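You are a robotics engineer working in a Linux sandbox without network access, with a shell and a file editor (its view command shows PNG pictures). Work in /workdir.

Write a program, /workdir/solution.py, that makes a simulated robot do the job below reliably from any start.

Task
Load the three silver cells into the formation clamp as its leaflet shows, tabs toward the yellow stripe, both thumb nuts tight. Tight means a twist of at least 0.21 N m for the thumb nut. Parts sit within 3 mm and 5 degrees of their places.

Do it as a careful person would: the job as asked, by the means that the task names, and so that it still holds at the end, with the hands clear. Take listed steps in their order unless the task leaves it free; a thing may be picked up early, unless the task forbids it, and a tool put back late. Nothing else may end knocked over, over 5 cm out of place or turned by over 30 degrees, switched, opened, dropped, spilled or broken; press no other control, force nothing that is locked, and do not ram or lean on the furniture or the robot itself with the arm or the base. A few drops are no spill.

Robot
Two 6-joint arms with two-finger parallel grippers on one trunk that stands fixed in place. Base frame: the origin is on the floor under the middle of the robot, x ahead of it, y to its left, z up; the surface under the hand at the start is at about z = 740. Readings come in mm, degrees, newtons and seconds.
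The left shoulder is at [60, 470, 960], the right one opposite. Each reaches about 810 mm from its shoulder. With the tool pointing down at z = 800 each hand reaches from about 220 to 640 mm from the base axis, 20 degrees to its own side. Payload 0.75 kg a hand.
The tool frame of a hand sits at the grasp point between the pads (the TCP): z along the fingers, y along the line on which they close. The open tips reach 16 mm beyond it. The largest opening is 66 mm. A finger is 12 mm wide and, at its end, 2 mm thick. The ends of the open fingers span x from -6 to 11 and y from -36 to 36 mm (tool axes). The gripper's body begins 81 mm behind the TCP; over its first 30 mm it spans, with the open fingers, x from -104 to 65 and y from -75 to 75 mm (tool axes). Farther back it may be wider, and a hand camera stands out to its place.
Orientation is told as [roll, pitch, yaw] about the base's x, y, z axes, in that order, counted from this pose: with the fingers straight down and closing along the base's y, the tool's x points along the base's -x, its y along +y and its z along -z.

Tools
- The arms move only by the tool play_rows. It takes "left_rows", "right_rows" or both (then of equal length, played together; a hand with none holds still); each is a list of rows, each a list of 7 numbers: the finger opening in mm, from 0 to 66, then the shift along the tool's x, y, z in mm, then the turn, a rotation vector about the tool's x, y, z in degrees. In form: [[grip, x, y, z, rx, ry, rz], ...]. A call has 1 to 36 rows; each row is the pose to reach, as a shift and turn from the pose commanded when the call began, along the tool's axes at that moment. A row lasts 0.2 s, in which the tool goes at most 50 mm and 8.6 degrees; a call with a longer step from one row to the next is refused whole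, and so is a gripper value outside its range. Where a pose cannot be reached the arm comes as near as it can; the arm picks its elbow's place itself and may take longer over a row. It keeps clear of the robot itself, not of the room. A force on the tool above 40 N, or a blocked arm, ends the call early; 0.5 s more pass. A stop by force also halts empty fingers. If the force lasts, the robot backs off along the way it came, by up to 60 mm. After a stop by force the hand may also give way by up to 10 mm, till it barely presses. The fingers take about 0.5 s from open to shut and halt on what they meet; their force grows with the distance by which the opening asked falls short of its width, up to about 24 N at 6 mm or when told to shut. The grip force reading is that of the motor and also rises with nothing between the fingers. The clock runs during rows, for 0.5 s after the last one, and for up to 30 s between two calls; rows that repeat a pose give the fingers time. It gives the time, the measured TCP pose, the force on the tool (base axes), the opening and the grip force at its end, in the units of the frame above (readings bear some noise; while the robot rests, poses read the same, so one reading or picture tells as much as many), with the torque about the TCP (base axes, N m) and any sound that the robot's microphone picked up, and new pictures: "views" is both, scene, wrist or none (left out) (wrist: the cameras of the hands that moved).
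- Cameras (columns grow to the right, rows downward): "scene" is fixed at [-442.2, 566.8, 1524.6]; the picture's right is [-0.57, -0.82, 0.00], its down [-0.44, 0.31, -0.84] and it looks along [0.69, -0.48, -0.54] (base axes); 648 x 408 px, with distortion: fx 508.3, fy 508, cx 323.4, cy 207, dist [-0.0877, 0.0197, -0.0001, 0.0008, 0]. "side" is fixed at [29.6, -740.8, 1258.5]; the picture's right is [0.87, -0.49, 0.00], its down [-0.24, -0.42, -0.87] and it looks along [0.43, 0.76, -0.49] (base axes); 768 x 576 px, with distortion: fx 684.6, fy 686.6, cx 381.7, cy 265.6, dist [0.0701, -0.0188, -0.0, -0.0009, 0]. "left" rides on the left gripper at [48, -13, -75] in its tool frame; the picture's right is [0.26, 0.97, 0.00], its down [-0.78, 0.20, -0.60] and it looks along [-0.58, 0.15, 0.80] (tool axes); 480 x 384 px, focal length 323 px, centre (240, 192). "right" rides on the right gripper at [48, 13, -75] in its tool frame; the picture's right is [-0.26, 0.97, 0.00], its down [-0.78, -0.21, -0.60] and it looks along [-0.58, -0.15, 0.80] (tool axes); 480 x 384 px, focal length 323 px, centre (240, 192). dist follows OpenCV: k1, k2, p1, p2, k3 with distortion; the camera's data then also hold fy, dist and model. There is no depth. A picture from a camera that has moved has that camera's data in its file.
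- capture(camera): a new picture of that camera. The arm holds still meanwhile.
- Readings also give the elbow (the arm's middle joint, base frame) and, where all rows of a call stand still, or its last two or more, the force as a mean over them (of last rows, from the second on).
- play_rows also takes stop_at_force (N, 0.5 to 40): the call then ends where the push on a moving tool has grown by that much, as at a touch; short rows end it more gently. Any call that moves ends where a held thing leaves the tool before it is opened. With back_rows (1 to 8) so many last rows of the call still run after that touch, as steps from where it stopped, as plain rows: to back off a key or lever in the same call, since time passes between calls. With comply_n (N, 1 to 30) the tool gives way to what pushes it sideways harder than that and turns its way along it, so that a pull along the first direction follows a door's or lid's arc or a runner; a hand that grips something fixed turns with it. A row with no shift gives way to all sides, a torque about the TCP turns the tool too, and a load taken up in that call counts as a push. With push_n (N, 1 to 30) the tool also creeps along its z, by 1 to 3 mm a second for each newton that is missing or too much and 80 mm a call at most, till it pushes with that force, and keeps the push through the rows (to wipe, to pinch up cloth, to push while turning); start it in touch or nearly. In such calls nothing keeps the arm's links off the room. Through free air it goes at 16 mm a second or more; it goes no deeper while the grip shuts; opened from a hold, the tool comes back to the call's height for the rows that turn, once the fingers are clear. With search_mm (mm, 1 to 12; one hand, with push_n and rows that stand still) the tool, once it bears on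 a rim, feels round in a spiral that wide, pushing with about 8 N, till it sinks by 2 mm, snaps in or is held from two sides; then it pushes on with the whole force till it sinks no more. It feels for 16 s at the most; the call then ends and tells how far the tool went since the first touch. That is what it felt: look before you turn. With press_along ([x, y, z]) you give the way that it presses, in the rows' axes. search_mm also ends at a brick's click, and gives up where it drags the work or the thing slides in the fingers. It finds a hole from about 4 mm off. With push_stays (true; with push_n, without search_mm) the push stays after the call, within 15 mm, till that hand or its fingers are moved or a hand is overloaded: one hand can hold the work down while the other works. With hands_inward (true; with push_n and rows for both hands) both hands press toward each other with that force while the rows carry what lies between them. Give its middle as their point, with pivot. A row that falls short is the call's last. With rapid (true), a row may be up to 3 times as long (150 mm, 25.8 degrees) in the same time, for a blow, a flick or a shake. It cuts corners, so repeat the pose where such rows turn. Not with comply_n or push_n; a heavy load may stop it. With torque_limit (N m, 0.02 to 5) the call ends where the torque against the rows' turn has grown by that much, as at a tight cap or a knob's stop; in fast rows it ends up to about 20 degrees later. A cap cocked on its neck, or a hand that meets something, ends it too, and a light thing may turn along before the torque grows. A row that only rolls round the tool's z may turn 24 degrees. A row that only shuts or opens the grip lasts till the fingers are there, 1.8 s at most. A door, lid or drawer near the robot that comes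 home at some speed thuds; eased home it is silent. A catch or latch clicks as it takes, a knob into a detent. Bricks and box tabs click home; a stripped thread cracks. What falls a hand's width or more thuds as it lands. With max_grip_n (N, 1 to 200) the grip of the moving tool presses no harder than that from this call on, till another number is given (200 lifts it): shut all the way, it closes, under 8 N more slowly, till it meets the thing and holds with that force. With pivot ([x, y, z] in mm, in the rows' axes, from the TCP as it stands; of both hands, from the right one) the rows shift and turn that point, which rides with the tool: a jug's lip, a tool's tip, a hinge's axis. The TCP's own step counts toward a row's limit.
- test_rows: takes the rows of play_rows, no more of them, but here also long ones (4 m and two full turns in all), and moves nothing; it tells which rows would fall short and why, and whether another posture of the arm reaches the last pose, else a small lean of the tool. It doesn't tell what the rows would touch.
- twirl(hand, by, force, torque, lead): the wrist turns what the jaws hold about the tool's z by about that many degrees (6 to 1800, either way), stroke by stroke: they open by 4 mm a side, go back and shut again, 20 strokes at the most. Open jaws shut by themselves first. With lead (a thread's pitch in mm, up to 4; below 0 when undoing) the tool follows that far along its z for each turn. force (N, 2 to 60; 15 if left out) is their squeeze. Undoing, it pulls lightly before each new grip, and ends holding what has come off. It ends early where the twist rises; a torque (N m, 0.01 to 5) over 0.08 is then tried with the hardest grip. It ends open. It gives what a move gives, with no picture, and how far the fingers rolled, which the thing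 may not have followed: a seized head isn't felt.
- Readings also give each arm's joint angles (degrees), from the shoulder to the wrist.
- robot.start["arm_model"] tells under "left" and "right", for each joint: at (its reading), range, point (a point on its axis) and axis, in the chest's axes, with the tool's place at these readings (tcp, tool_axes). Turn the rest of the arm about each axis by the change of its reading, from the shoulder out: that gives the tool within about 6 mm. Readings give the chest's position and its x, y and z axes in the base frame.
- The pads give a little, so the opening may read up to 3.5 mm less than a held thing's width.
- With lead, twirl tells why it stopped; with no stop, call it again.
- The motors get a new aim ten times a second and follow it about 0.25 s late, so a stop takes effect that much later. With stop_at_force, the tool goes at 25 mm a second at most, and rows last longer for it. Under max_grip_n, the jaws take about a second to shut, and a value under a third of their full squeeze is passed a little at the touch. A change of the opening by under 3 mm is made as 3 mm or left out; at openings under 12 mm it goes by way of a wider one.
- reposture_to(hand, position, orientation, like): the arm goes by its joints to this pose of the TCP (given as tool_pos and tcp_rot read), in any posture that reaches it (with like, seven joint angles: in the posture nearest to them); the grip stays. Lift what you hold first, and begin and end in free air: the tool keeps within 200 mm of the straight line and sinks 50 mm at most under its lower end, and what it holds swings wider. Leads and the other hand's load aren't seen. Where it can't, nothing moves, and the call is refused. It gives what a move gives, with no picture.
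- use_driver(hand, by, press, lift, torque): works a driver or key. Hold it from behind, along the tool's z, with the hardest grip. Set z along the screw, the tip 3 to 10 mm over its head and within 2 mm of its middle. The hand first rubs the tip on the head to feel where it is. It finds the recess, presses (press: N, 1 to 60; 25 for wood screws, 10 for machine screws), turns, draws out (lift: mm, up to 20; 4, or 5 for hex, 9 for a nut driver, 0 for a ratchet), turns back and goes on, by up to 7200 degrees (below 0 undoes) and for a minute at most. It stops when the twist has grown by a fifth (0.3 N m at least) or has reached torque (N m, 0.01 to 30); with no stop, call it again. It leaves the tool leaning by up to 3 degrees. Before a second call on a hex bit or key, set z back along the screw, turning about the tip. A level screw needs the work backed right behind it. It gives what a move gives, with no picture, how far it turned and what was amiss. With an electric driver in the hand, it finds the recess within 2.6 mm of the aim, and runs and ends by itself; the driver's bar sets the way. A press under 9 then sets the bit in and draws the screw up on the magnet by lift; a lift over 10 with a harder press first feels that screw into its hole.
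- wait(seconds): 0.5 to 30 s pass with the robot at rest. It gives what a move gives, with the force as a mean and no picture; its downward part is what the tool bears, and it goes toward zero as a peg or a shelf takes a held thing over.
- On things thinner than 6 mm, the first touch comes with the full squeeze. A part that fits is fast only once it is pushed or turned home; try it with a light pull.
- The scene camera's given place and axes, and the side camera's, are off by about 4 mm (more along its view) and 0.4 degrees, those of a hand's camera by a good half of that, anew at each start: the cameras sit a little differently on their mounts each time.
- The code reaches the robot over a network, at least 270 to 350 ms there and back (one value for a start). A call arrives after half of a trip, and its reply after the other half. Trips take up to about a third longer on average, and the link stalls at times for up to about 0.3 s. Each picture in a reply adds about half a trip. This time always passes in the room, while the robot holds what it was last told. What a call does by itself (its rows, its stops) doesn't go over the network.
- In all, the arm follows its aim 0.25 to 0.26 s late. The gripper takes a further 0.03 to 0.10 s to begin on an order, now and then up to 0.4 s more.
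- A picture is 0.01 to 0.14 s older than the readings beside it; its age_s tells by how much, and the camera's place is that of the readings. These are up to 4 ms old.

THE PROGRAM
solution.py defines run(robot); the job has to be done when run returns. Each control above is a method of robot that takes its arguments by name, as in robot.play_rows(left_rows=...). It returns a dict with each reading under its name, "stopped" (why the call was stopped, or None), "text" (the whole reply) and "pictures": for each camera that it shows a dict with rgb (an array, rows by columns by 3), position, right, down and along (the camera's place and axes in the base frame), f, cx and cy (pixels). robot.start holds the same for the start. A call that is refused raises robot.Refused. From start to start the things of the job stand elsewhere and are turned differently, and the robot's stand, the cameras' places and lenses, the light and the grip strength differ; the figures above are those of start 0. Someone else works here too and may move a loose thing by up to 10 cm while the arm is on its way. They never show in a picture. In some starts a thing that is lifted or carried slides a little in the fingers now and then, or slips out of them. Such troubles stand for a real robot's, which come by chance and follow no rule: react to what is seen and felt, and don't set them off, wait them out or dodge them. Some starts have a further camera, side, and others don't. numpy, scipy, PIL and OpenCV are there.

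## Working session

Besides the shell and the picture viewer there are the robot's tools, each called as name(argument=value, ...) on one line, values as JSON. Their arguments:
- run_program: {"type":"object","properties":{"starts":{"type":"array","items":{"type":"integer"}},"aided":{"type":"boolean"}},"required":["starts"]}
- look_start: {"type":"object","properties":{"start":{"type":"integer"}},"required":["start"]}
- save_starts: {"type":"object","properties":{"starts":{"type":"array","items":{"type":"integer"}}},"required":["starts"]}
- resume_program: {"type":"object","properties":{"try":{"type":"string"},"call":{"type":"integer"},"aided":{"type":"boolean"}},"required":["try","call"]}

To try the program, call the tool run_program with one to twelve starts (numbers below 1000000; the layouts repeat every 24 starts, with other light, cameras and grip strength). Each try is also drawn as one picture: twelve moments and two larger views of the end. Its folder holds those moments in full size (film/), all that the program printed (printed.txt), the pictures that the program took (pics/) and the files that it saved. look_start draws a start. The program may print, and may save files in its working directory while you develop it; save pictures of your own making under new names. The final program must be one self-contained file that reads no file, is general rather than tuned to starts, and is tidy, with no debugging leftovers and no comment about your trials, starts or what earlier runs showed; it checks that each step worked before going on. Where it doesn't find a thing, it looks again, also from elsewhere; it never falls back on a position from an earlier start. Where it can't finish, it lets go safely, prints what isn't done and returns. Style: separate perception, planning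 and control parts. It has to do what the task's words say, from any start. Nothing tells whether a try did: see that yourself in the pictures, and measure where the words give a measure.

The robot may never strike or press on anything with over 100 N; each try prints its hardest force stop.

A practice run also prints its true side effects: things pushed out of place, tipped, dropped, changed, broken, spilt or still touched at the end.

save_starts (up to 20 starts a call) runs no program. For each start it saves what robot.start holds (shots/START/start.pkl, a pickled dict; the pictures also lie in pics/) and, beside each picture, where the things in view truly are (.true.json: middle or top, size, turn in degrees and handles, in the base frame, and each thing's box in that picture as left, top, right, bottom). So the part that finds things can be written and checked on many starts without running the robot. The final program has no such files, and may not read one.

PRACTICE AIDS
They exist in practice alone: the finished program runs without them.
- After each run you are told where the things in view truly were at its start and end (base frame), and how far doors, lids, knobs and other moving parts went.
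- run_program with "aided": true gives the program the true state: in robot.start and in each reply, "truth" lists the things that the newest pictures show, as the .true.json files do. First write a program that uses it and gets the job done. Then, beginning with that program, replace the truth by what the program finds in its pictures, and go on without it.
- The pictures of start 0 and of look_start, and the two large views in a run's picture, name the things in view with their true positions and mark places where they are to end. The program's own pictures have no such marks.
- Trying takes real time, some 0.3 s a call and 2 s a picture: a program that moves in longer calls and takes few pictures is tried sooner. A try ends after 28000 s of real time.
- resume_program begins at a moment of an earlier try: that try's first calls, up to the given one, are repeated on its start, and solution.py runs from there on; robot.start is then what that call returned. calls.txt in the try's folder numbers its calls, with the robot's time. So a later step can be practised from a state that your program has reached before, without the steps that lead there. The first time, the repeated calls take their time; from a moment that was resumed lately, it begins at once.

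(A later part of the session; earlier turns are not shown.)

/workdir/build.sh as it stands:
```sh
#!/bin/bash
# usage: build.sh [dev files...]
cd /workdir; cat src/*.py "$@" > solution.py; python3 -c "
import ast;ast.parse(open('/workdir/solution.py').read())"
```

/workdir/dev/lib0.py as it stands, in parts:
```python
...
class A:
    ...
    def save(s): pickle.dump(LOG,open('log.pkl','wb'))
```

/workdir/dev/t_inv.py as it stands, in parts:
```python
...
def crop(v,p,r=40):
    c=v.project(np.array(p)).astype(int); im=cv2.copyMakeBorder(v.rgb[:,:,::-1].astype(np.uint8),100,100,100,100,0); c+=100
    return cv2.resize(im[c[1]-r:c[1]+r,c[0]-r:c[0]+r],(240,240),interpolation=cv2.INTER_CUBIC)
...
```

```bash
cd /workdir && mkdir -p bak/s15 && cp src/*.py bak/s15/ && ./build.sh && grep -n "open(\|pickle\|devlog\|truth" solution.py; md5sum solution.py
```

```text
979436c08ede77efcd3abafb0ec9fbbd  solution.py
```

run_program(starts=[127,132,133,134,135,136,137,138,139,140,141,142])

```text
start 127: the program ran to its end; ended at 2046 s after 908 calls; force stops 0; side effects: none; picture: runs/046_start127/film.png
truly, at the start (base frame, mm): cell carrier middle [328.0, 179.0, 754.0], turned -55.0 degrees; bare pouch cell middle [346.0, -255.0, 758.0], turned -90.0 degrees; cell carrier middle [465.0, 135.0, 754.0], turned -90.0 degrees; bare pouch cell middle [454.0, -255.0, 758.0], turned -90.0 degrees; cell carrier middle [581.0, 138.0, 754.0], turned 92.0 degrees; bare pouch cell middle [562.0, -255.0, 758.0], turned -90.0 degrees; pressure plate middle [585.0, -80.0, 752.0], turned -90.0 degrees; die spring middle [331.0, -389.0, 760.0], turned -62.0 degrees; die spring middle [471.0, -414.0, 752.0], turned -26.0 degrees; bridge bar middle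 [340.0, -80.0, 752.0], turned -90.0 degrees; thumb nut middle [625.0, -471.0, 747.0], turned -127.0 degrees; thumb nut middle [386.0, -133.0, 755.0], turned 45.0 degrees; clamp base middle [471.0, -80.0, 800.0], turned -90.0 degrees; clamp kit board middle [465.0, -80.0, 748.0], turned -90.0 degrees
truly, at the end (base frame, mm): cell carrier middle [474.0, -79.0, 769.0], turned -90.0 degrees; bare pouch cell middle [468.0, -79.0, 796.0], turned -90.0 degrees; cell carrier middle [474.0, -79.0, 780.0], turned -90.0 degrees; bare pouch cell middle [468.0, -78.0, 784.0], turned -90.0 degrees; cell carrier middle [474.0, -78.0, 792.0], turned -90.0 degrees; bare pouch cell middle [468.0, -78.0, 773.0], turned -90.0 degrees; pressure plate middle [474.0, -79.0, 803.0], turned -90.0 degrees; die spring middle [486.0, -9.0, 819.0], turned -79.0 degrees; die spring middle [486.0, -149.0, 819.0], turned 68.0 degrees; bridge bar middle [486.0, -78.0, 835.0], turned 90.0 degrees; thumb nut middle [485.0, -149.0, 846.0], turned 160.0 degrees; thumb nut middle [486.0, -9.0, 847.0], turned 62.0 degrees; work t-shirt middle [484.0, -544.0, 786.0], its own corners (two of the hem, then the upper outer ends) [[442.0, -641.0, 742.0], [460.0, -610.0, 741.0], [523.0, -641.0, 770.0], [510.0, -639.0, 744.0]], the middle of its top edge [506.0, -485.0, 819.0], 12% lying open; knurled nut middle [592.0, 400.0, 795.0], turned -90.0 degrees; stop bar middle [643.0, 400.0, 836.0], turned -90.0 degrees; keeper plate middle [610.0, 400.0, 784.0], turned -90.0 degrees
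Done: the three cells are loaded and both thumb nuts are tight.

start 132: the program ran to its end; ended at 1993 s after 859 calls; force stops 0; side effects: none; picture: runs/046_start132/film.png
truly, at the start (base frame, mm): cell carrier middle [307.0, 135.0, 754.0], turned -90.0 degrees; bare pouch cell middle [296.0, -255.0, 758.0], turned -90.0 degrees; cell carrier middle [415.0, 135.0, 754.0], turned -90.0 degrees; bare pouch cell middle [404.0, -255.0, 758.0], turned -90.0 degrees; cell carrier middle [571.0, 157.0, 754.0], turned -84.0 degrees; bare pouch cell middle [512.0, -255.0, 758.0], turned -90.0 degrees; pressure plate middle [576.0, -104.0, 752.0], turned -88.0 degrees; die spring middle [231.0, -85.0, 752.0], turned -167.0 degrees; die spring middle [594.0, -313.0, 752.0], turned 149.0 degrees; bridge bar middle [290.0, -80.0, 752.0], turned -90.0 degrees; thumb nut middle [397.0, -386.0, 755.0], turned 31.0 degrees; thumb nut middle [496.0, -375.0, 755.0], turned 163.0 degrees; clamp base middle [421.0, -80.0, 800.0], turned -90.0 degrees; clamp kit board middle [415.0, -80.0, 748.0], turned -90.0 degrees; work t-shirt middle [434.0, -544.0, 786.0], its own corners (two of the hem, then the upper outer ends) [[392.0, -641.0, 742.0], [410.0, -610.0, 741.0], [473.0, -641.0, 770.0], [460.0, -639.0, 744.0]], the middle of its top edge [456.0, -485.0, 819.0], 12% lying open; clamp leaflet middle [751.0, -97.0, 873.0], turned -94.0 degrees
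truly, at the end (base frame, mm): cell carrier middle [424.0, -79.0, 769.0], turned -90.0 degrees; bare pouch cell middle [418.0, -79.0, 796.0], turned -90.0 degrees; cell carrier middle [424.0, -79.0, 780.0], turned -90.0 degrees; bare pouch cell middle [417.0, -79.0, 773.0], turned -90.0 degrees; cell carrier middle [424.0, -79.0, 792.0], turned -90.0 degrees; bare pouch cell middle [418.0, -79.0, 784.0], turned -90.0 degrees; pressure plate middle [424.0, -79.0, 803.0], turned -90.0 degrees; die spring middle [435.0, -9.0, 819.0], turned 108.0 degrees; bridge bar middle [436.0, -79.0, 835.0], turned -90.0 degrees; thumb nut middle [435.0, -9.0, 847.0], turned 168.0 degrees; thumb nut middle [435.0, -149.0, 846.0], turned -165.0 degrees; work t-shirt middle [434.0, -544.0, 786.0], its own corners (two of the hem, then the upper outer ends) [[392.0, -641.0, 742.0], [410.0, -610.0, 741.0], [473.0, -641.0, 770.0], [460.0, -639.0, 744.0]], the middle of its top edge [456.0, -485.0, 819.0], 12% lying open; clamp base middle [421.0, -79.0, 800.0], turned -90.0 degrees; clamp kit board middle [416.0, -79.0, 748.0], turned -90.0 degrees
Done: the three cells are loaded and both thumb nuts are tight.

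start 133: the program ran to its end; ended at 1748 s after 769 calls; force stops 0; side effects: none; picture: runs/046_start133/film.png
truly, at the start (base frame, mm): cell carrier middle [307.0, 185.0, 754.0], turned -90.0 degrees; bare pouch cell middle [296.0, -205.0, 758.0], turned -90.0 degrees; cell carrier middle [415.0, 185.0, 754.0], turned -90.0 degrees; bare pouch cell middle [404.0, -205.0, 758.0], turned -90.0 degrees; cell carrier middle [562.0, 239.0, 754.0], turned 77.0 degrees; bare pouch cell middle [512.0, -205.0, 758.0], turned -90.0 degrees; pressure plate middle [535.0, 22.0, 752.0], turned 92.0 degrees; die spring middle [295.0, -312.0, 760.0], turned -90.0 degrees; die spring middle [328.0, -329.0, 760.0], turned -91.0 degrees; bridge bar middle [320.0, 0.0, 752.0], turned 106.0 degrees; thumb nut middle [502.0, -350.0, 755.0], turned -89.0 degrees; thumb nut middle [593.0, -354.0, 748.0], turned 69.0 degrees; clamp base middle [421.0, -30.0, 800.0], turned -90.0 degrees; clamp kit board middle [415.0, -30.0, 748.0], turned -90.0 degrees; knurled nut middle [542.0, 450.0, 795.0], turned -90.0 degrees; new anvil middle [665.0, 300.0, 759.0], turned -90.0 degrees
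truly, at the end (base frame, mm): cell carrier middle [425.0, -30.0, 780.0], turned -90.0 degrees; bare pouch cell middle [419.0, -29.0, 796.0], turned -90.0 degrees; cell carrier middle [425.0, -30.0, 769.0], turned -90.0 degrees; bare pouch cell middle [419.0, -30.0, 784.0], turned -90.0 degrees; cell carrier middle [425.0, -29.0, 792.0], turned -90.0 degrees; bare pouch cell middle [419.0, -30.0, 773.0], turned -90.0 degrees; pressure plate middle [425.0, -30.0, 803.0], turned -90.0 degrees; die spring middle [437.0, -100.0, 819.0], turned -127.0 degrees; die spring middle [436.0, 40.0, 819.0], turned 110.0 degrees; bridge bar middle [437.0, -30.0, 835.0], turned -90.0 degrees; thumb nut middle [437.0, 40.0, 847.0], turned -104.0 degrees; thumb nut middle [437.0, -100.0, 846.0], turned -90.0 degrees; work t-shirt middle [434.0, -494.0, 786.0], its own corners (two of the hem, then the upper outer ends) [[392.0, -591.0, 742.0], [410.0, -560.0, 741.0], [473.0, -591.0, 770.0], [460.0, -589.0, 744.0]], the middle of its top edge [456.0, -435.0, 819.0], 12% lying open; knurled nut middle [542.0, 450.0, 795.0], turned -90.0 degrees; stop bar middle [593.0, 450.0, 836.0], turned -90.0 degrees; keeper plate middle [560.0, 450.0, 784.0], turned -90.0 degrees
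the spring is not where it was; trying again
Done: the three cells are loaded and both thumb nuts are tight.

start 134: the program ran to its end; ended at 1642 s after 722 calls; force stops 0; side effects: none; picture: runs/046_start134/film.png
truly, at the start (base frame, mm): cell carrier middle [307.0, 185.0, 754.0], turned -90.0 degrees; bare pouch cell middle [296.0, -205.0, 758.0], turned -90.0 degrees; cell carrier middle [422.0, 178.0, 754.0], turned 85.0 degrees; bare pouch cell middle [404.0, -205.0, 758.0], turned -90.0 degrees; cell carrier middle [523.0, 185.0, 754.0], turned -90.0 degrees; bare pouch cell middle [512.0, -205.0, 758.0], turned -90.0 degrees; pressure plate middle [535.0, -30.0, 752.0], turned -90.0 degrees; die spring middle [294.0, -291.0, 760.0], turned 105.0 degrees; die spring middle [403.0, -340.0, 760.0], turned 88.0 degrees; bridge bar middle [306.0, -1.0, 752.0], turned -93.0 degrees; thumb nut middle [542.0, -356.0, 752.0], turned 170.0 degrees; thumb nut middle [535.0, -303.0, 755.0], turned -175.0 degrees; clamp base middle [421.0, -30.0, 800.0], turned -90.0 degrees; clamp kit board middle [415.0, -30.0, 748.0], turned -90.0 degrees
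truly, at the end (base frame, mm): cell carrier middle [423.0, -30.0, 792.0], turned -90.0 degrees; bare pouch cell middle [415.0, -29.0, 773.0], turned -90.0 degrees; cell carrier middle [422.0, -29.0, 780.0], turned -90.0 degrees; bare pouch cell middle [415.0, -30.0, 797.0], turned -90.0 degrees; cell carrier middle [422.0, -29.0, 768.0], turned -90.0 degrees; bare pouch cell middle [415.0, -29.0, 785.0], turned -90.0 degrees; pressure plate middle [423.0, -30.0, 803.0], turned -90.0 degrees; die spring middle [435.0, 40.0, 820.0], turned 114.0 degrees; die spring middle [435.0, -100.0, 819.0], turned 85.0 degrees; bridge bar middle [435.0, -29.0, 836.0], turned -90.0 degrees; thumb nut middle [435.0, -100.0, 846.0], turned -5.0 degrees; thumb nut middle [434.0, 40.0, 847.0], turned 164.0 degrees; work t-shirt middle [434.0, -494.0, 786.0], its own corners (two of the hem, then the upper outer ends) [[392.0, -591.0, 742.0], [410.0, -560.0, 741.0], [473.0, -591.0, 770.0], [460.0, -589.0, 744.0]], the middle of its top edge [456.0, -435.0, 819.0], 12% lying open; knurled nut middle [542.0, 450.0, 795.0], turned -90.0 degrees; stop bar middle [593.0, 450.0, 836.0], turned -90.0 degrees; keeper plate middle [560.0, 450.0, 784.0], turned -90.0 degrees
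the carrier is not down on the stack; trying again
something slipped out of the right hand; trying again
Done: the three cells are loaded and both thumb nuts are tight.

start 135: the program ran to its end; ended at 1890 s after 846 calls; force stops 0; side effects: none; picture: runs/046_start135/film.png
truly, at the start (base frame, mm): cell carrier middle [341.0, 173.0, 754.0], turned 66.0 degrees; bare pouch cell middle [346.0, -305.0, 758.0], turned -90.0 degrees; cell carrier middle [465.0, 85.0, 754.0], turned -90.0 degrees; bare pouch cell middle [454.0, -305.0, 758.0], turned -90.0 degrees; cell carrier middle [573.0, 85.0, 754.0], turned -90.0 degrees; bare pouch cell middle [562.0, -305.0, 758.0], turned -90.0 degrees; pressure plate middle [625.0, -106.0, 752.0], turned 92.0 degrees; die spring middle [283.0, -323.0, 752.0], turned -73.0 degrees; die spring middle [650.0, -249.0, 752.0], turned -165.0 degrees; bridge bar middle [341.0, -99.0, 752.0], turned -126.0 degrees; thumb nut middle [627.0, -388.0, 755.0], turned 17.0 degrees; thumb nut middle [498.0, -446.0, 755.0], turned -76.0 degrees; clamp base middle [471.0, -130.0, 800.0], turned -90.0 degrees; clamp kit board middle [465.0, -130.0, 748.0], turned -90.0 degrees; knurled nut middle [592.0, 350.0, 795.0], turned -90.0 degrees; stop bar middle [643.0, 350.0, 836.0], turned -90.0 degrees
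truly, at the end (base frame, mm): cell carrier middle [473.0, -130.0, 769.0], turned -91.0 degrees; bare pouch cell middle [467.0, -130.0, 773.0], turned -91.0 degrees; cell carrier middle [474.0, -129.0, 780.0], turned -90.0 degrees; bare pouch cell middle [468.0, -129.0, 796.0], turned -90.0 degrees; cell carrier middle [474.0, -129.0, 792.0], turned -90.0 degrees; bare pouch cell middle [468.0, -129.0, 784.0], turned -90.0 degrees; pressure plate middle [474.0, -129.0, 803.0], turned -90.0 degrees; die spring middle [486.0, -59.0, 819.0], turned 55.0 degrees; die spring middle [485.0, -200.0, 819.0], turned -162.0 degrees; bridge bar middle [486.0, -129.0, 835.0], turned -90.0 degrees; thumb nut middle [486.0, -59.0, 847.0], turned 30.0 degrees; thumb nut middle [485.0, -199.0, 846.0], turned -148.0 degrees; work t-shirt middle [484.0, -593.0, 786.0], its own corners (two of the hem, then the upper outer ends) [[442.0, -690.0, 742.0], [460.0, -660.0, 741.0], [524.0, -691.0, 770.0], [510.0, -689.0, 744.0]], the middle of its top edge [506.0, -535.0, 819.0], 12% lying open; knurled nut middle [592.0, 350.0, 795.0], turned -90.0 degrees; stop bar middle [643.0, 350.0, 836.0], turned -90.0 degrees; keeper plate middle [609.0, 350.0, 784.0], turned -90.0 degrees
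the spring is not where it was; trying again
Done: the three cells are loaded and both thumb nuts are tight.

start 136: the program ran to its end; ended at 2047 s after 899 calls; force stops 0; side effects: none; picture: runs/046_start136/film.png
truly, at the start (base frame, mm): cell carrier middle [367.0, 126.0, 754.0], turned 105.0 degrees; bare pouch cell middle [396.0, -305.0, 758.0], turned -90.0 degrees; cell carrier middle [515.0, 85.0, 754.0], turned -90.0 degrees; bare pouch cell middle [504.0, -305.0, 758.0], turned -90.0 degrees; cell carrier middle [623.0, 85.0, 754.0], turned -90.0 degrees; bare pouch cell middle [612.0, -305.0, 758.0], turned -90.0 degrees; pressure plate middle [635.0, -130.0, 752.0], turned -90.0 degrees; die spring middle [333.0, -208.0, 752.0], turned -148.0 degrees; die spring middle [625.0, -394.0, 760.0], turned -150.0 degrees; bridge bar middle [390.0, -130.0, 752.0], turned -90.0 degrees; thumb nut middle [674.0, -387.0, 755.0], turned 135.0 degrees; thumb nut middle [537.0, -457.0, 751.0], turned 13.0 degrees; clamp base middle [521.0, -130.0, 800.0], turned -90.0 degrees; clamp kit board middle [515.0, -130.0, 748.0], turned -90.0 degrees; work t-shirt middle [534.0, -594.0, 786.0], its own corners (two of the hem, then the upper outer ends) [[492.0, -691.0, 742.0], [510.0, -660.0, 741.0], [573.0, -691.0, 770.0], [560.0, -689.0, 744.0]], the middle of its top edge [556.0, -535.0, 819.0], 12% lying open
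truly, at the end (base frame, mm): cell carrier middle [523.0, -128.0, 769.0], turned -90.0 degrees; bare pouch cell middle [516.0, -128.0, 773.0], turned -90.0 degrees; cell carrier middle [523.0, -128.0, 780.0], turned -89.0 degrees; bare pouch cell middle [517.0, -128.0, 784.0], turned -89.0 degrees; cell carrier middle [522.0, -128.0, 792.0], turned -89.0 degrees; bare pouch cell middle [516.0, -128.0, 796.0], turned -89.0 degrees; pressure plate middle [523.0, -127.0, 802.0], turned -89.0 degrees; die spring middle [534.0, -58.0, 819.0], turned -22.0 degrees; die spring middle [536.0, -198.0, 818.0], turned 70.0 degrees; bridge bar middle [535.0, -127.0, 835.0], turned 91.0 degrees; thumb nut middle [534.0, -58.0, 847.0], turned -124.0 degrees; thumb nut middle [536.0, -198.0, 846.0], turned 105.0 degrees; work t-shirt middle [534.0, -594.0, 786.0], its own corners (two of the hem, then the upper outer ends) [[492.0, -691.0, 742.0], [510.0, -660.0, 741.0], [573.0, -691.0, 770.0], [560.0, -689.0, 744.0]], the middle of its top edge [556.0, -535.0, 819.0], 12% lying open; knurled nut middle [642.0, 350.0, 795.0], turned -90.0 degrees; clamp base middle [521.0, -128.0, 800.0], turned -89.0 degrees; keeper plate middle [660.0, 350.0, 784.0], turned -90.0 degrees
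something slipped out of the right hand; trying again
Done: the three cells are loaded and both thumb nuts are tight.

start 137: the program ran to its end; ended at 3060 s after 1136 calls; force stops 0; side effects: clamp nut0 on the floor; picture: runs/046_start137/film.png
truly, at the start (base frame, mm): cell carrier middle [357.0, 185.0, 754.0], turned -90.0 degrees; bare pouch cell middle [346.0, -205.0, 758.0], turned -90.0 degrees; cell carrier middle [465.0, 185.0, 754.0], turned -90.0 degrees; bare pouch cell middle [454.0, -205.0, 758.0], turned -90.0 degrees; cell carrier middle [573.0, 185.0, 754.0], turned -90.0 degrees; bare pouch cell middle [562.0, -205.0, 758.0], turned -90.0 degrees; pressure plate middle [585.0, -30.0, 752.0], turned -90.0 degrees; die spring middle [298.0, -327.0, 760.0], turned 97.0 degrees; die spring middle [458.0, -307.0, 760.0], turned 79.0 degrees; bridge bar middle [337.0, -59.0, 752.0], turned -114.0 degrees; thumb nut middle [641.0, -268.0, 752.0], turned -36.0 degrees; thumb nut middle [434.0, -357.0, 751.0], turned 116.0 degrees; clamp base middle [471.0, -30.0, 800.0], turned -90.0 degrees; clamp kit board middle [465.0, -30.0, 748.0], turned -90.0 degrees
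truly, at the end (base frame, mm): cell carrier middle [475.0, -30.0, 793.0], turned -90.0 degrees; bare pouch cell middle [469.0, -30.0, 785.0], turned -90.0 degrees; cell carrier middle [475.0, -30.0, 781.0], turned -90.0 degrees; bare pouch cell middle [469.0, -30.0, 797.0], turned -90.0 degrees; cell carrier middle [475.0, -30.0, 769.0], turned -90.0 degrees; bare pouch cell middle [469.0, -29.0, 773.0], turned -90.0 degrees; pressure plate middle [475.0, -30.0, 804.0], turned -91.0 degrees; die spring middle [487.0, 40.0, 820.0], turned 92.0 degrees; die spring middle [486.0, -100.0, 820.0], turned -25.0 degrees; bridge bar middle [486.0, -30.0, 837.0], turned 90.0 degrees; thumb nut middle [-660.0, 714.0, 15.0], turned 11.0 degrees; thumb nut middle [487.0, 40.0, 848.0], turned -150.0 degrees; work t-shirt middle [484.0, -494.0, 786.0], its own corners (two of the hem, then the upper outer ends) [[442.0, -591.0, 742.0], [460.0, -560.0, 741.0], [523.0, -591.0, 770.0], [510.0, -589.0, 744.0]], the middle of its top edge [506.0, -435.0, 819.0], 12% lying open; knurled nut middle [592.0, 450.0, 795.0], turned -90.0 degrees; keeper plate middle [610.0, 450.0, 784.0], turned -90.0 degrees; stop bar middle [643.0, 450.0, 836.0], turned -90.0 degrees
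something slipped out of the left hand; trying again
Stopped: no nut was found within reach. Not done: the nut, tightening the nuts.

start 138: the program ran to its end; ended at 2057 s after 911 calls; force stops 0; side effects: none; picture: runs/046_start138/film.png
truly, at the start (base frame, mm): cell carrier middle [357.0, 185.0, 754.0], turned -90.0 degrees; bare pouch cell middle [346.0, -205.0, 758.0], turned -90.0 degrees; cell carrier middle [465.0, 185.0, 754.0], turned -90.0 degrees; bare pouch cell middle [454.0, -205.0, 758.0], turned -90.0 degrees; cell carrier middle [596.0, 180.0, 754.0], turned -106.0 degrees; bare pouch cell middle [562.0, -205.0, 758.0], turned -90.0 degrees; pressure plate middle [585.0, -30.0, 752.0], turned -90.0 degrees; die spring middle [336.0, -362.0, 752.0], turned 35.0 degrees; die spring middle [402.0, -349.0, 760.0], turned -87.0 degrees; bridge bar middle [287.0, -37.0, 750.0], turned 97.0 degrees; thumb nut middle [643.0, -240.0, 751.0], turned -10.0 degrees; thumb nut middle [569.0, -339.0, 755.0], turned 128.0 degrees; clamp base middle [471.0, -30.0, 800.0], turned -90.0 degrees; clamp kit board middle [465.0, -30.0, 748.0], turned -90.0 degrees; work t-shirt middle [484.0, -494.0, 786.0], its own corners (two of the hem, then the upper outer ends) [[442.0, -591.0, 742.0], [460.0, -560.0, 741.0], [523.0, -591.0, 770.0], [510.0, -589.0, 744.0]], the middle of its top edge [506.0, -435.0, 819.0], 12% lying open
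truly, at the end (base frame, mm): cell carrier middle [477.0, -31.0, 769.0], turned -92.0 degrees; bare pouch cell middle [468.0, -31.0, 796.0], turned -92.0 degrees; cell carrier middle [476.0, -31.0, 780.0], turned -92.0 degrees; bare pouch cell middle [468.0, -32.0, 784.0], turned -92.0 degrees; cell carrier middle [476.0, -31.0, 792.0], turned -92.0 degrees; bare pouch cell middle [470.0, -31.0, 773.0], turned -93.0 degrees; pressure plate middle [476.0, -31.0, 803.0], turned -92.0 degrees; die spring middle [486.0, -102.0, 819.0], turned 23.0 degrees; die spring middle [491.0, 38.0, 819.0], turned 65.0 degrees; bridge bar middle [489.0, -31.0, 835.0], turned 88.0 degrees; thumb nut middle [485.0, -101.0, 846.0], turned -160.0 degrees; thumb nut middle [491.0, 39.0, 847.0], turned -89.0 degrees; work t-shirt middle [484.0, -494.0, 786.0], its own corners (two of the hem, then the upper outer ends) [[442.0, -591.0, 742.0], [460.0, -560.0, 741.0], [523.0, -591.0, 770.0], [510.0, -589.0, 744.0]], the middle of its top edge [506.0, -435.0, 819.0], 12% lying open; stop bar middle [643.0, 450.0, 836.0], turned -90.0 degrees; upper die shoe middle [637.0, 450.0, 813.0], turned -90.0 degrees
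the carrier is not where it was; trying again
the left arm does not reach so far; trying again
Done: the three cells are loaded and both thumb nuts are tight.

start 139: the program ran to its end; ended at 1907 s after 826 calls; force stops 0; side effects: none; picture: runs/046_start139/film.png
truly, at the start (base frame, mm): cell carrier middle [357.0, 235.0, 754.0], turned -90.0 degrees; bare pouch cell middle [346.0, -155.0, 758.0], turned -90.0 degrees; cell carrier middle [465.0, 235.0, 754.0], turned -90.0 degrees; bare pouch cell middle [454.0, -155.0, 758.0], turned -90.0 degrees; cell carrier middle [573.0, 235.0, 754.0], turned -90.0 degrees; bare pouch cell middle [562.0, -155.0, 758.0], turned -90.0 degrees; pressure plate middle [585.0, 20.0, 752.0], turned -90.0 degrees; die spring middle [380.0, 35.0, 760.0], turned 42.0 degrees; die spring middle [662.0, -294.0, 749.0], turned 95.0 degrees; bridge bar middle [289.0, 40.0, 750.0], turned -83.0 degrees; thumb nut middle [463.0, -282.0, 755.0], turned -152.0 degrees; thumb nut middle [392.0, -52.0, 755.0], turned 102.0 degrees; clamp base middle [471.0, 20.0, 800.0], turned -90.0 degrees; clamp kit board middle [465.0, 20.0, 748.0], turned -90.0 degrees; knurled nut middle [592.0, 500.0, 795.0], turned -90.0 degrees; work t-shirt middle [484.0, -443.0, 786.0], its own corners (two of the hem, then the upper outer ends) [[442.0, -540.0, 742.0], [460.0, -510.0, 741.0], [524.0, -541.0, 770.0], [510.0, -539.0, 744.0]], the middle of its top edge [506.0, -385.0, 819.0], 12% lying open
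truly, at the end (base frame, mm): cell carrier middle [474.0, 22.0, 792.0], turned -90.0 degrees; bare pouch cell middle [468.0, 21.0, 797.0], turned -89.0 degrees; cell carrier middle [474.0, 22.0, 780.0], turned -90.0 degrees; bare pouch cell middle [466.0, 23.0, 773.0], turned -90.0 degrees; cell carrier middle [473.0, 22.0, 768.0], turned -90.0 degrees; bare pouch cell middle [468.0, 22.0, 785.0], turned -90.0 degrees; pressure plate middle [474.0, 23.0, 803.0], turned -90.0 degrees; die spring middle [486.0, 92.0, 820.0], turned 30.0 degrees; die spring middle [487.0, -47.0, 819.0], turned 155.0 degrees; bridge bar middle [486.0, 22.0, 836.0], turned 90.0 degrees; thumb nut middle [486.0, -48.0, 846.0], turned -131.0 degrees; thumb nut middle [485.0, 92.0, 847.0], turned -45.0 degrees; work t-shirt middle [484.0, -444.0, 786.0], its own corners (two of the hem, then the upper outer ends) [[442.0, -540.0, 742.0], [460.0, -510.0, 741.0], [524.0, -541.0, 770.0], [510.0, -539.0, 744.0]], the middle of its top edge [506.0, -385.0, 819.0], 12% lying open; knurled nut middle [592.0, 500.0, 795.0], turned -90.0 degrees; stop bar middle [643.0, 500.0, 836.0], turned -90.0 degrees; keeper plate middle [609.0, 500.0, 784.0], turned -90.0 degrees
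the cell did not go into its pocket; trying again
the bar needs another grasp; trying again
the bar needs another grasp; trying again
the bar needs another grasp; trying again
Done: the three cells are loaded and both thumb nuts are tight.

start 140: the program ran to its end; ended at 1925 s after 827 calls; force stops 0; side effects: none; picture: runs/046_start140/film.png
truly, at the start (base frame, mm): cell carrier middle [339.0, 181.0, 754.0], turned 67.0 degrees; bare pouch cell middle [346.0, -305.0, 758.0], turned -90.0 degrees; cell carrier middle [465.0, 85.0, 754.0], turned -90.0 degrees; bare pouch cell middle [454.0, -305.0, 758.0], turned -90.0 degrees; cell carrier middle [579.0, 166.0, 754.0], turned 73.0 degrees; bare pouch cell middle [562.0, -305.0, 758.0], turned -90.0 degrees; pressure plate middle [585.0, -130.0, 752.0], turned -90.0 degrees; die spring middle [280.0, -411.0, 752.0], turned -125.0 degrees; die spring middle [584.0, -449.0, 760.0], turned -18.0 degrees; bridge bar middle [354.0, -159.0, 752.0], turned 114.0 degrees; thumb nut middle [487.0, -387.0, 755.0], turned 9.0 degrees; thumb nut middle [645.0, -375.0, 748.0], turned -108.0 degrees; clamp base middle [471.0, -130.0, 800.0], turned -90.0 degrees; clamp kit board middle [465.0, -130.0, 748.0], turned -90.0 degrees; work t-shirt middle [484.0, -594.0, 786.0], its own corners (two of the hem, then the upper outer ends) [[442.0, -691.0, 742.0], [460.0, -660.0, 741.0], [523.0, -691.0, 770.0], [510.0, -689.0, 744.0]], the middle of its top edge [506.0, -535.0, 819.0], 12% lying open; knurled nut middle [592.0, 350.0, 795.0], turned -90.0 degrees
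truly, at the end (base frame, mm): cell carrier middle [474.0, -128.0, 769.0], turned -90.0 degrees; bare pouch cell middle [468.0, -129.0, 784.0], turned -90.0 degrees; cell carrier middle [474.0, -129.0, 780.0], turned -90.0 degrees; bare pouch cell middle [468.0, -128.0, 773.0], turned -90.0 degrees; cell carrier middle [474.0, -129.0, 792.0], turned -90.0 degrees; bare pouch cell middle [468.0, -129.0, 796.0], turned -90.0 degrees; pressure plate middle [474.0, -129.0, 802.0], turned -90.0 degrees; die spring middle [486.0, -199.0, 819.0], turned 90.0 degrees; die spring middle [486.0, -59.0, 819.0], turned 98.0 degrees; bridge bar middle [486.0, -128.0, 835.0], turned -90.0 degrees; thumb nut middle [486.0, -59.0, 847.0], turned -33.0 degrees; thumb nut middle [485.0, -199.0, 846.0], turned 9.0 degrees; work t-shirt middle [484.0, -594.0, 786.0], its own corners (two of the hem, then the upper outer ends) [[442.0, -691.0, 742.0], [460.0, -660.0, 741.0], [523.0, -691.0, 770.0], [510.0, -689.0, 744.0]], the middle of its top edge [506.0, -535.0, 819.0], 12% lying open; keeper plate middle [610.0, 350.0, 784.0], turned -90.0 degrees; upper die shoe middle [637.0, 350.0, 813.0], turned -90.0 degrees; clamp base middle [472.0, -129.0, 800.0], turned -90.0 degrees
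something slipped out of the left hand; trying again
something slipped out of the right hand; trying again
Done: the three cells are loaded and both thumb nuts are tight.

start 141: the program ran to its end; ended at 1877 s after 852 calls; force stops 0; side effects: none; picture: runs/046_start141/film.png
truly, at the start (base frame, mm): cell carrier middle [340.0, 206.0, 754.0], turned 77.0 degrees; bare pouch cell middle [346.0, -205.0, 758.0], turned -90.0 degrees; cell carrier middle [469.0, 276.0, 754.0], turned -81.0 degrees; bare pouch cell middle [454.0, -205.0, 758.0], turned -90.0 degrees; cell carrier middle [573.0, 185.0, 754.0], turned -90.0 degrees; bare pouch cell middle [562.0, -205.0, 758.0], turned -90.0 degrees; pressure plate middle [585.0, -30.0, 752.0], turned -90.0 degrees; die spring middle [377.0, -30.0, 760.0], turned 94.0 degrees; die spring middle [387.0, -298.0, 760.0], turned 149.0 degrees; bridge bar middle [340.0, -30.0, 752.0], turned -90.0 degrees; thumb nut middle [631.0, -331.0, 755.0], turned -122.0 degrees; thumb nut middle [559.0, -317.0, 755.0], turned -160.0 degrees; clamp base middle [471.0, -30.0, 800.0], turned -90.0 degrees; clamp kit board middle [465.0, -30.0, 748.0], turned -90.0 degrees
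truly, at the end (base frame, mm): cell carrier middle [473.0, -31.0, 780.0], turned -90.0 degrees; bare pouch cell middle [466.0, -30.0, 796.0], turned -90.0 degrees; cell carrier middle [472.0, -30.0, 792.0], turned -90.0 degrees; bare pouch cell middle [467.0, -31.0, 784.0], turned -90.0 degrees; cell carrier middle [472.0, -30.0, 769.0], turned -90.0 degrees; bare pouch cell middle [464.0, -30.0, 773.0], turned -90.0 degrees; pressure plate middle [473.0, -30.0, 803.0], turned -90.0 degrees; die spring middle [485.0, 40.0, 819.0], turned 146.0 degrees; die spring middle [484.0, -100.0, 819.0], turned 88.0 degrees; bridge bar middle [485.0, -30.0, 835.0], turned -90.0 degrees; thumb nut middle [485.0, -100.0, 846.0], turned 17.0 degrees; thumb nut middle [484.0, 40.0, 847.0], turned -151.0 degrees; work t-shirt middle [484.0, -494.0, 786.0], its own corners (two of the hem, then the upper outer ends) [[442.0, -591.0, 742.0], [460.0, -560.0, 741.0], [523.0, -591.0, 770.0], [510.0, -589.0, 744.0]], the middle of its top edge [506.0, -435.0, 819.0], 12% lying open; knurled nut middle [592.0, 450.0, 795.0], turned -90.0 degrees; keeper plate middle [610.0, 450.0, 784.0], turned -90.0 degrees; stop bar middle [643.0, 450.0, 836.0], turned -90.0 degrees
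the left arm does not reach so far; trying again
Done: the three cells are loaded and both thumb nuts are tight.

start 142: the program ran to its end; ended at 1883 s after 808 calls; force stops 0; side effects: none; picture: runs/046_start142/film.png
truly, at the start (base frame, mm): cell carrier middle [314.0, 169.0, 754.0], turned 96.0 degrees; bare pouch cell middle [346.0, -305.0, 758.0], turned -90.0 degrees; cell carrier middle [490.0, 163.0, 754.0], turned 90.0 degrees; bare pouch cell middle [454.0, -305.0, 758.0], turned -90.0 degrees; cell carrier middle [587.0, 64.0, 754.0], turned 87.0 degrees; bare pouch cell middle [562.0, -305.0, 758.0], turned -90.0 degrees; pressure plate middle [585.0, -130.0, 752.0], turned -90.0 degrees; die spring middle [298.0, -379.0, 760.0], turned 139.0 degrees; die spring middle [606.0, -431.0, 760.0], turned 28.0 degrees; bridge bar middle [340.0, -130.0, 752.0], turned -90.0 degrees; thumb nut middle [643.0, -380.0, 751.0], turned 77.0 degrees; thumb nut middle [556.0, -444.0, 755.0], turned -137.0 degrees; clamp base middle [471.0, -130.0, 800.0], turned -90.0 degrees; clamp kit board middle [465.0, -130.0, 748.0], turned -90.0 degrees; knurled nut middle [592.0, 350.0, 795.0], turned -90.0 degrees; stop bar middle [643.0, 350.0, 836.0], turned -90.0 degrees
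truly, at the end (base frame, mm): cell carrier middle [473.0, -129.0, 780.0], turned -90.0 degrees; bare pouch cell middle [464.0, -128.0, 773.0], turned -90.0 degrees; cell carrier middle [472.0, -129.0, 769.0], turned -90.0 degrees; bare pouch cell middle [466.0, -128.0, 796.0], turned -90.0 degrees; cell carrier middle [473.0, -129.0, 792.0], turned -90.0 degrees; bare pouch cell middle [467.0, -128.0, 784.0], turned -90.0 degrees; pressure plate middle [473.0, -129.0, 803.0], turned -90.0 degrees; die spring middle [485.0, -199.0, 819.0], turned 2.0 degrees; die spring middle [485.0, -59.0, 819.0], turned -139.0 degrees; bridge bar middle [485.0, -129.0, 835.0], turned -90.0 degrees; thumb nut middle [484.0, -199.0, 846.0], turned 73.0 degrees; thumb nut middle [485.0, -59.0, 847.0], turned 70.0 degrees; work t-shirt middle [484.0, -593.0, 786.0], its own corners (two of the hem, then the upper outer ends) [[442.0, -690.0, 742.0], [460.0, -660.0, 741.0], [524.0, -691.0, 770.0], [510.0, -689.0, 744.0]], the middle of its top edge [506.0, -535.0, 819.0], 12% lying open; knurled nut middle [592.0, 350.0, 795.0], turned -90.0 degrees; clamp base middle [471.0, -129.0, 800.0], turned -90.0 degrees; keeper plate middle [609.0, 350.0, 784.0], turned -90.0 degrees
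Done: the three cells are loaded and both thumb nuts are tight.
```

```bash
cd /workdir && md5sum solution.py && for d in runs/046_*; do [ -d $d/raw ] || cp -rl $d/pics $d/raw; done; ls runs/046_start137 | head; cat runs/046_start137/printed.txt | tail -20; grep -n -i "left the\|slip\|thud\|force" runs/046_start137/calls.txt | head -20; wc -l runs/046_start137/calls.txt; for d in runs/046_*; do echo $d $(grep -i "hardest" $d/printed.txt); done
```

```text
979436c08ede77efcd3abafb0ec9fbbd  solution.py
calls.txt
film
film.png
pics
printed.txt
raw
solution.py
something slipped out of the left hand; trying again
Stopped: no nut was found within reach. Not done: the nut, tightening the nuts.
1136 runs/046_start137/calls.txt
runs/046_start127
runs/046_start132
runs/046_start133
runs/046_start134
runs/046_start135
runs/046_start136
runs/046_start137
runs/046_start138
runs/046_start139
runs/046_start140
runs/046_start141
runs/046_start142
```

View /workdir/runs/046_start137/film.png

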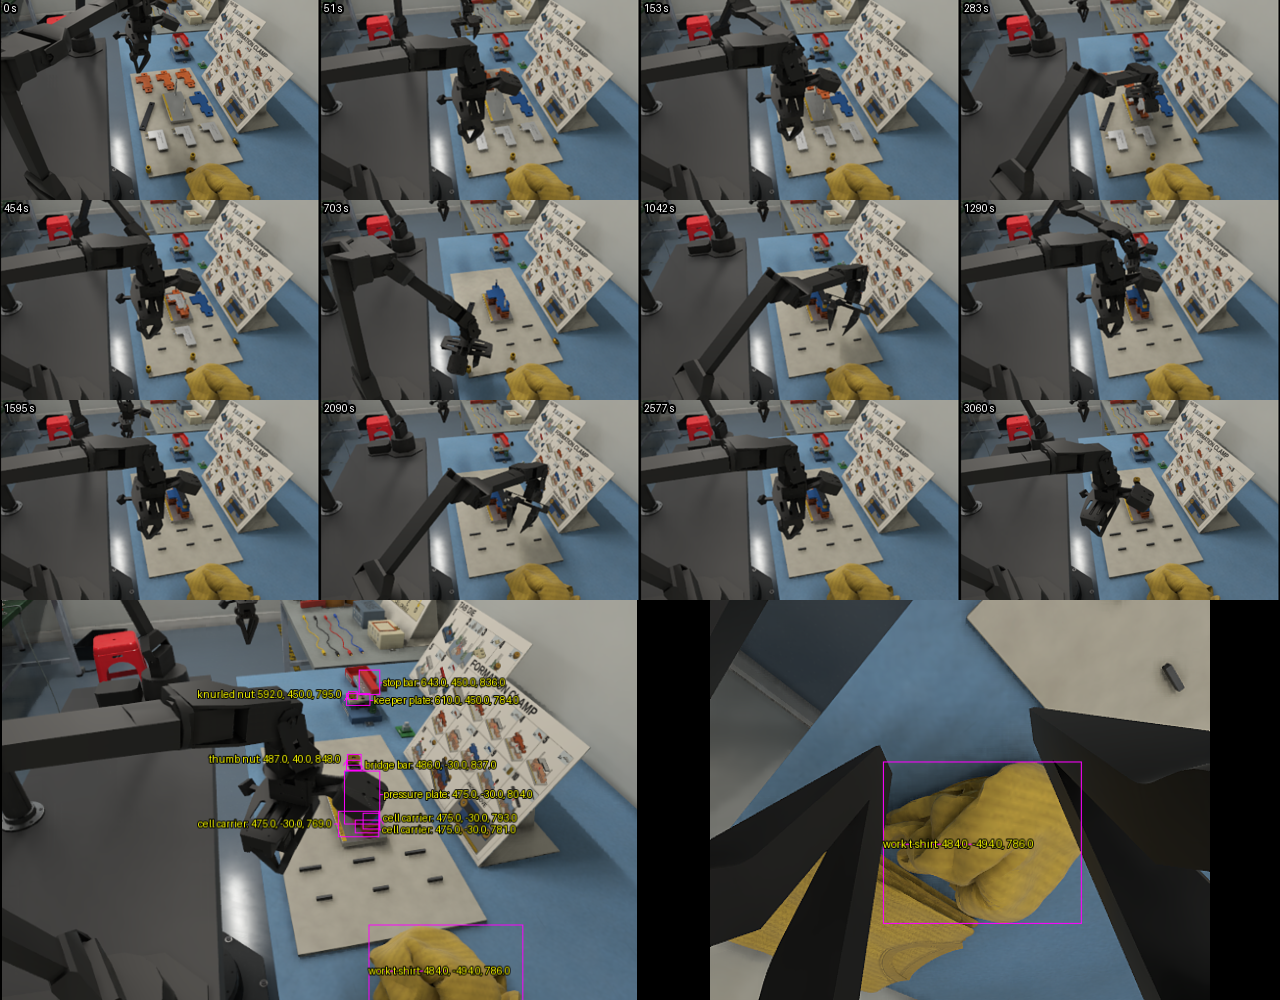

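View /workdir/runs/046_start132/film.png

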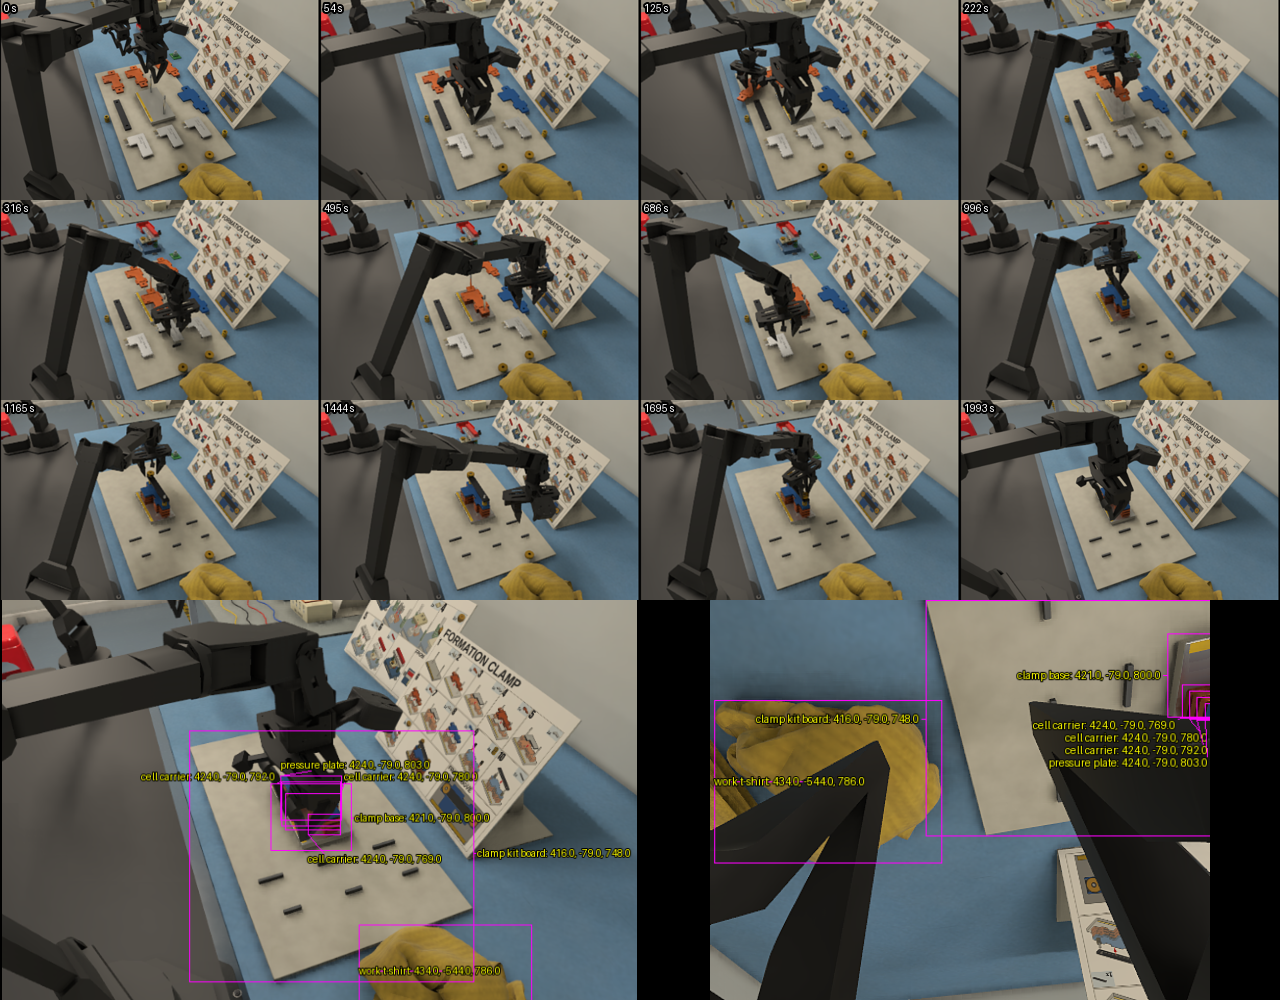

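```bash
cd /workdir && cmp solution.py runs/046_start142/solution.py && echo same_as_tested; ls runs/046_start132/pics | grep png | tail -14; ls runs/046_start132/film; python3 - <<'E'
import glob
from PIL import Image
fs=sorted(glob.glob('runs/046_start132/pics/*.png'), key=lambda f:int(f.split('/')[-1].split('_')[0]))
film=sorted(glob.glob('runs/046_start132/film/*'))
print(len(fs), film)
m=Image.new('RGB',(1440,768))
for i,f in enumerate([fs[-1],fs[-3],fs[-5],fs[-8]]):
    m.paste(Image.open(f).convert('RGB').resize((480,384)),((i%3)*480,(i//3)*384))
for i,f in enumerate([f for f in film if f.endswith(('png','jpg'))][8:10]):
    im=Image.open(f).convert('RGB'); w,h=im.size
    m.paste(im.crop((int(.35*w),int(.28*h),int(.65*w),int(.68*h))).resize((480,384),Image.LANCZOS),((i+1)*480,384))
m.save('pics/end132.png')
E
head -3 runs/046_start137/calls.txt | cut -c1-200; grep -n -i "stop\|held" runs/046_start137/calls.txt | grep -v stop_at | cut -c1-220 | tail -5
```

```text
same_as_tested
778_right.png
790_right.png
799_right.png
810_right.png
836_right.png
838_right.png
845_right.png
851_right.png
859_right.png
866_right.png
873_right.png
881_right.png
904_right.png
906_right.png
00_0s.png
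01_54s.png
02_125s.png
03_222s.png
04_316s.png
05_495s.png
06_686s.png
07_996s.png
08_1165s.png
09_1444s.png
10_1695s.png
11_1993s.png
209 ['runs/046_start132/film/00_0s.png', 'runs/046_start132/film/01_54s.png', 'runs/046_start132/film/02_125s.png', 'runs/046_start132/film/03_222s.png', 'runs/046_start132/film/04_316s.png', 'runs/046_start132/film/05_495s.png', 'runs/046_start132/film/06_686s.png', 'runs/046_start132/film/07_996s.png', 'runs/046_start132/film/08_1165s.png', 'runs/046_start132/film/09_1444s.png', 'runs/046_start132/film/10_1695s.png', 'runs/046_start132/film/11_1993s.png']
1 3.1 s play_rows
2 6.8 s play_rows
3 10.4 s play_rows
```

View /workdir/pics/end132.png

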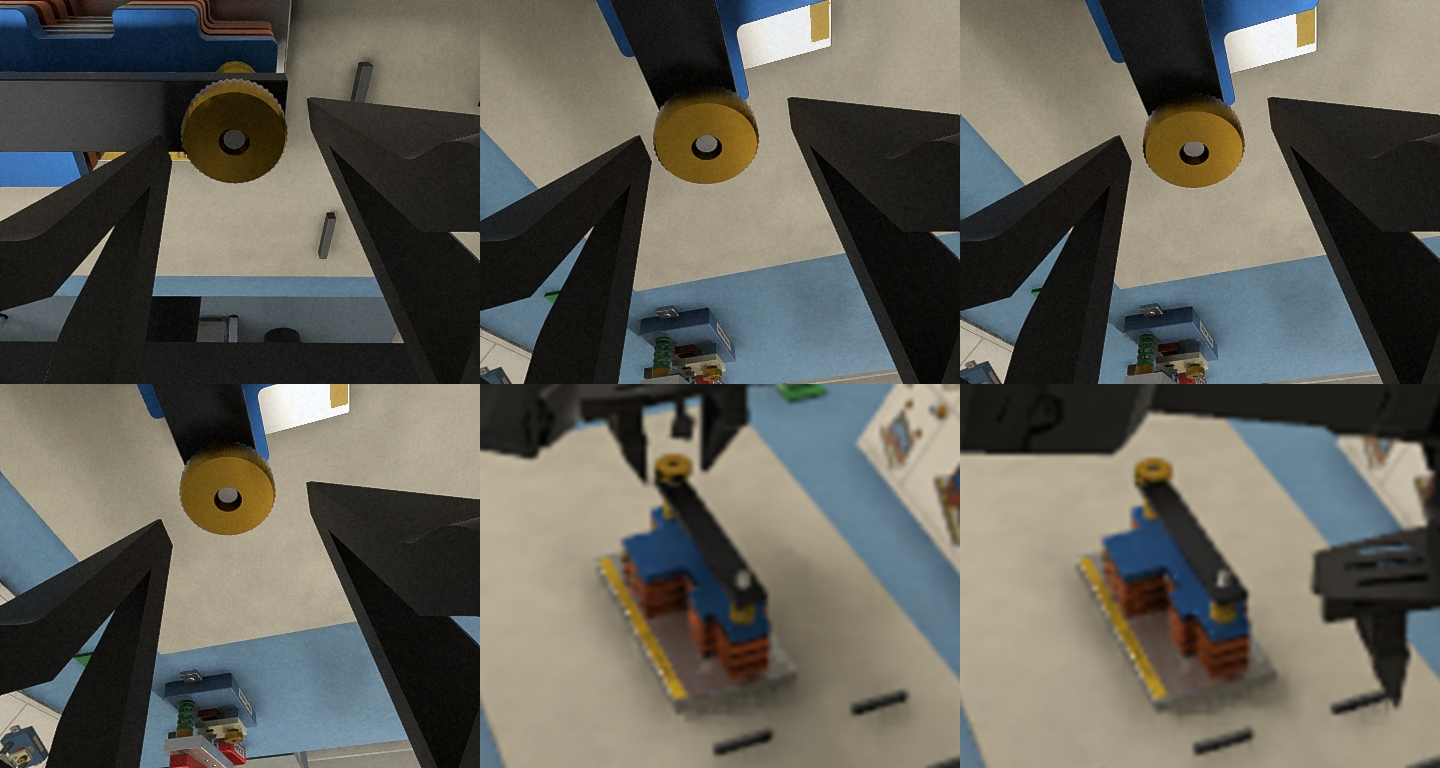

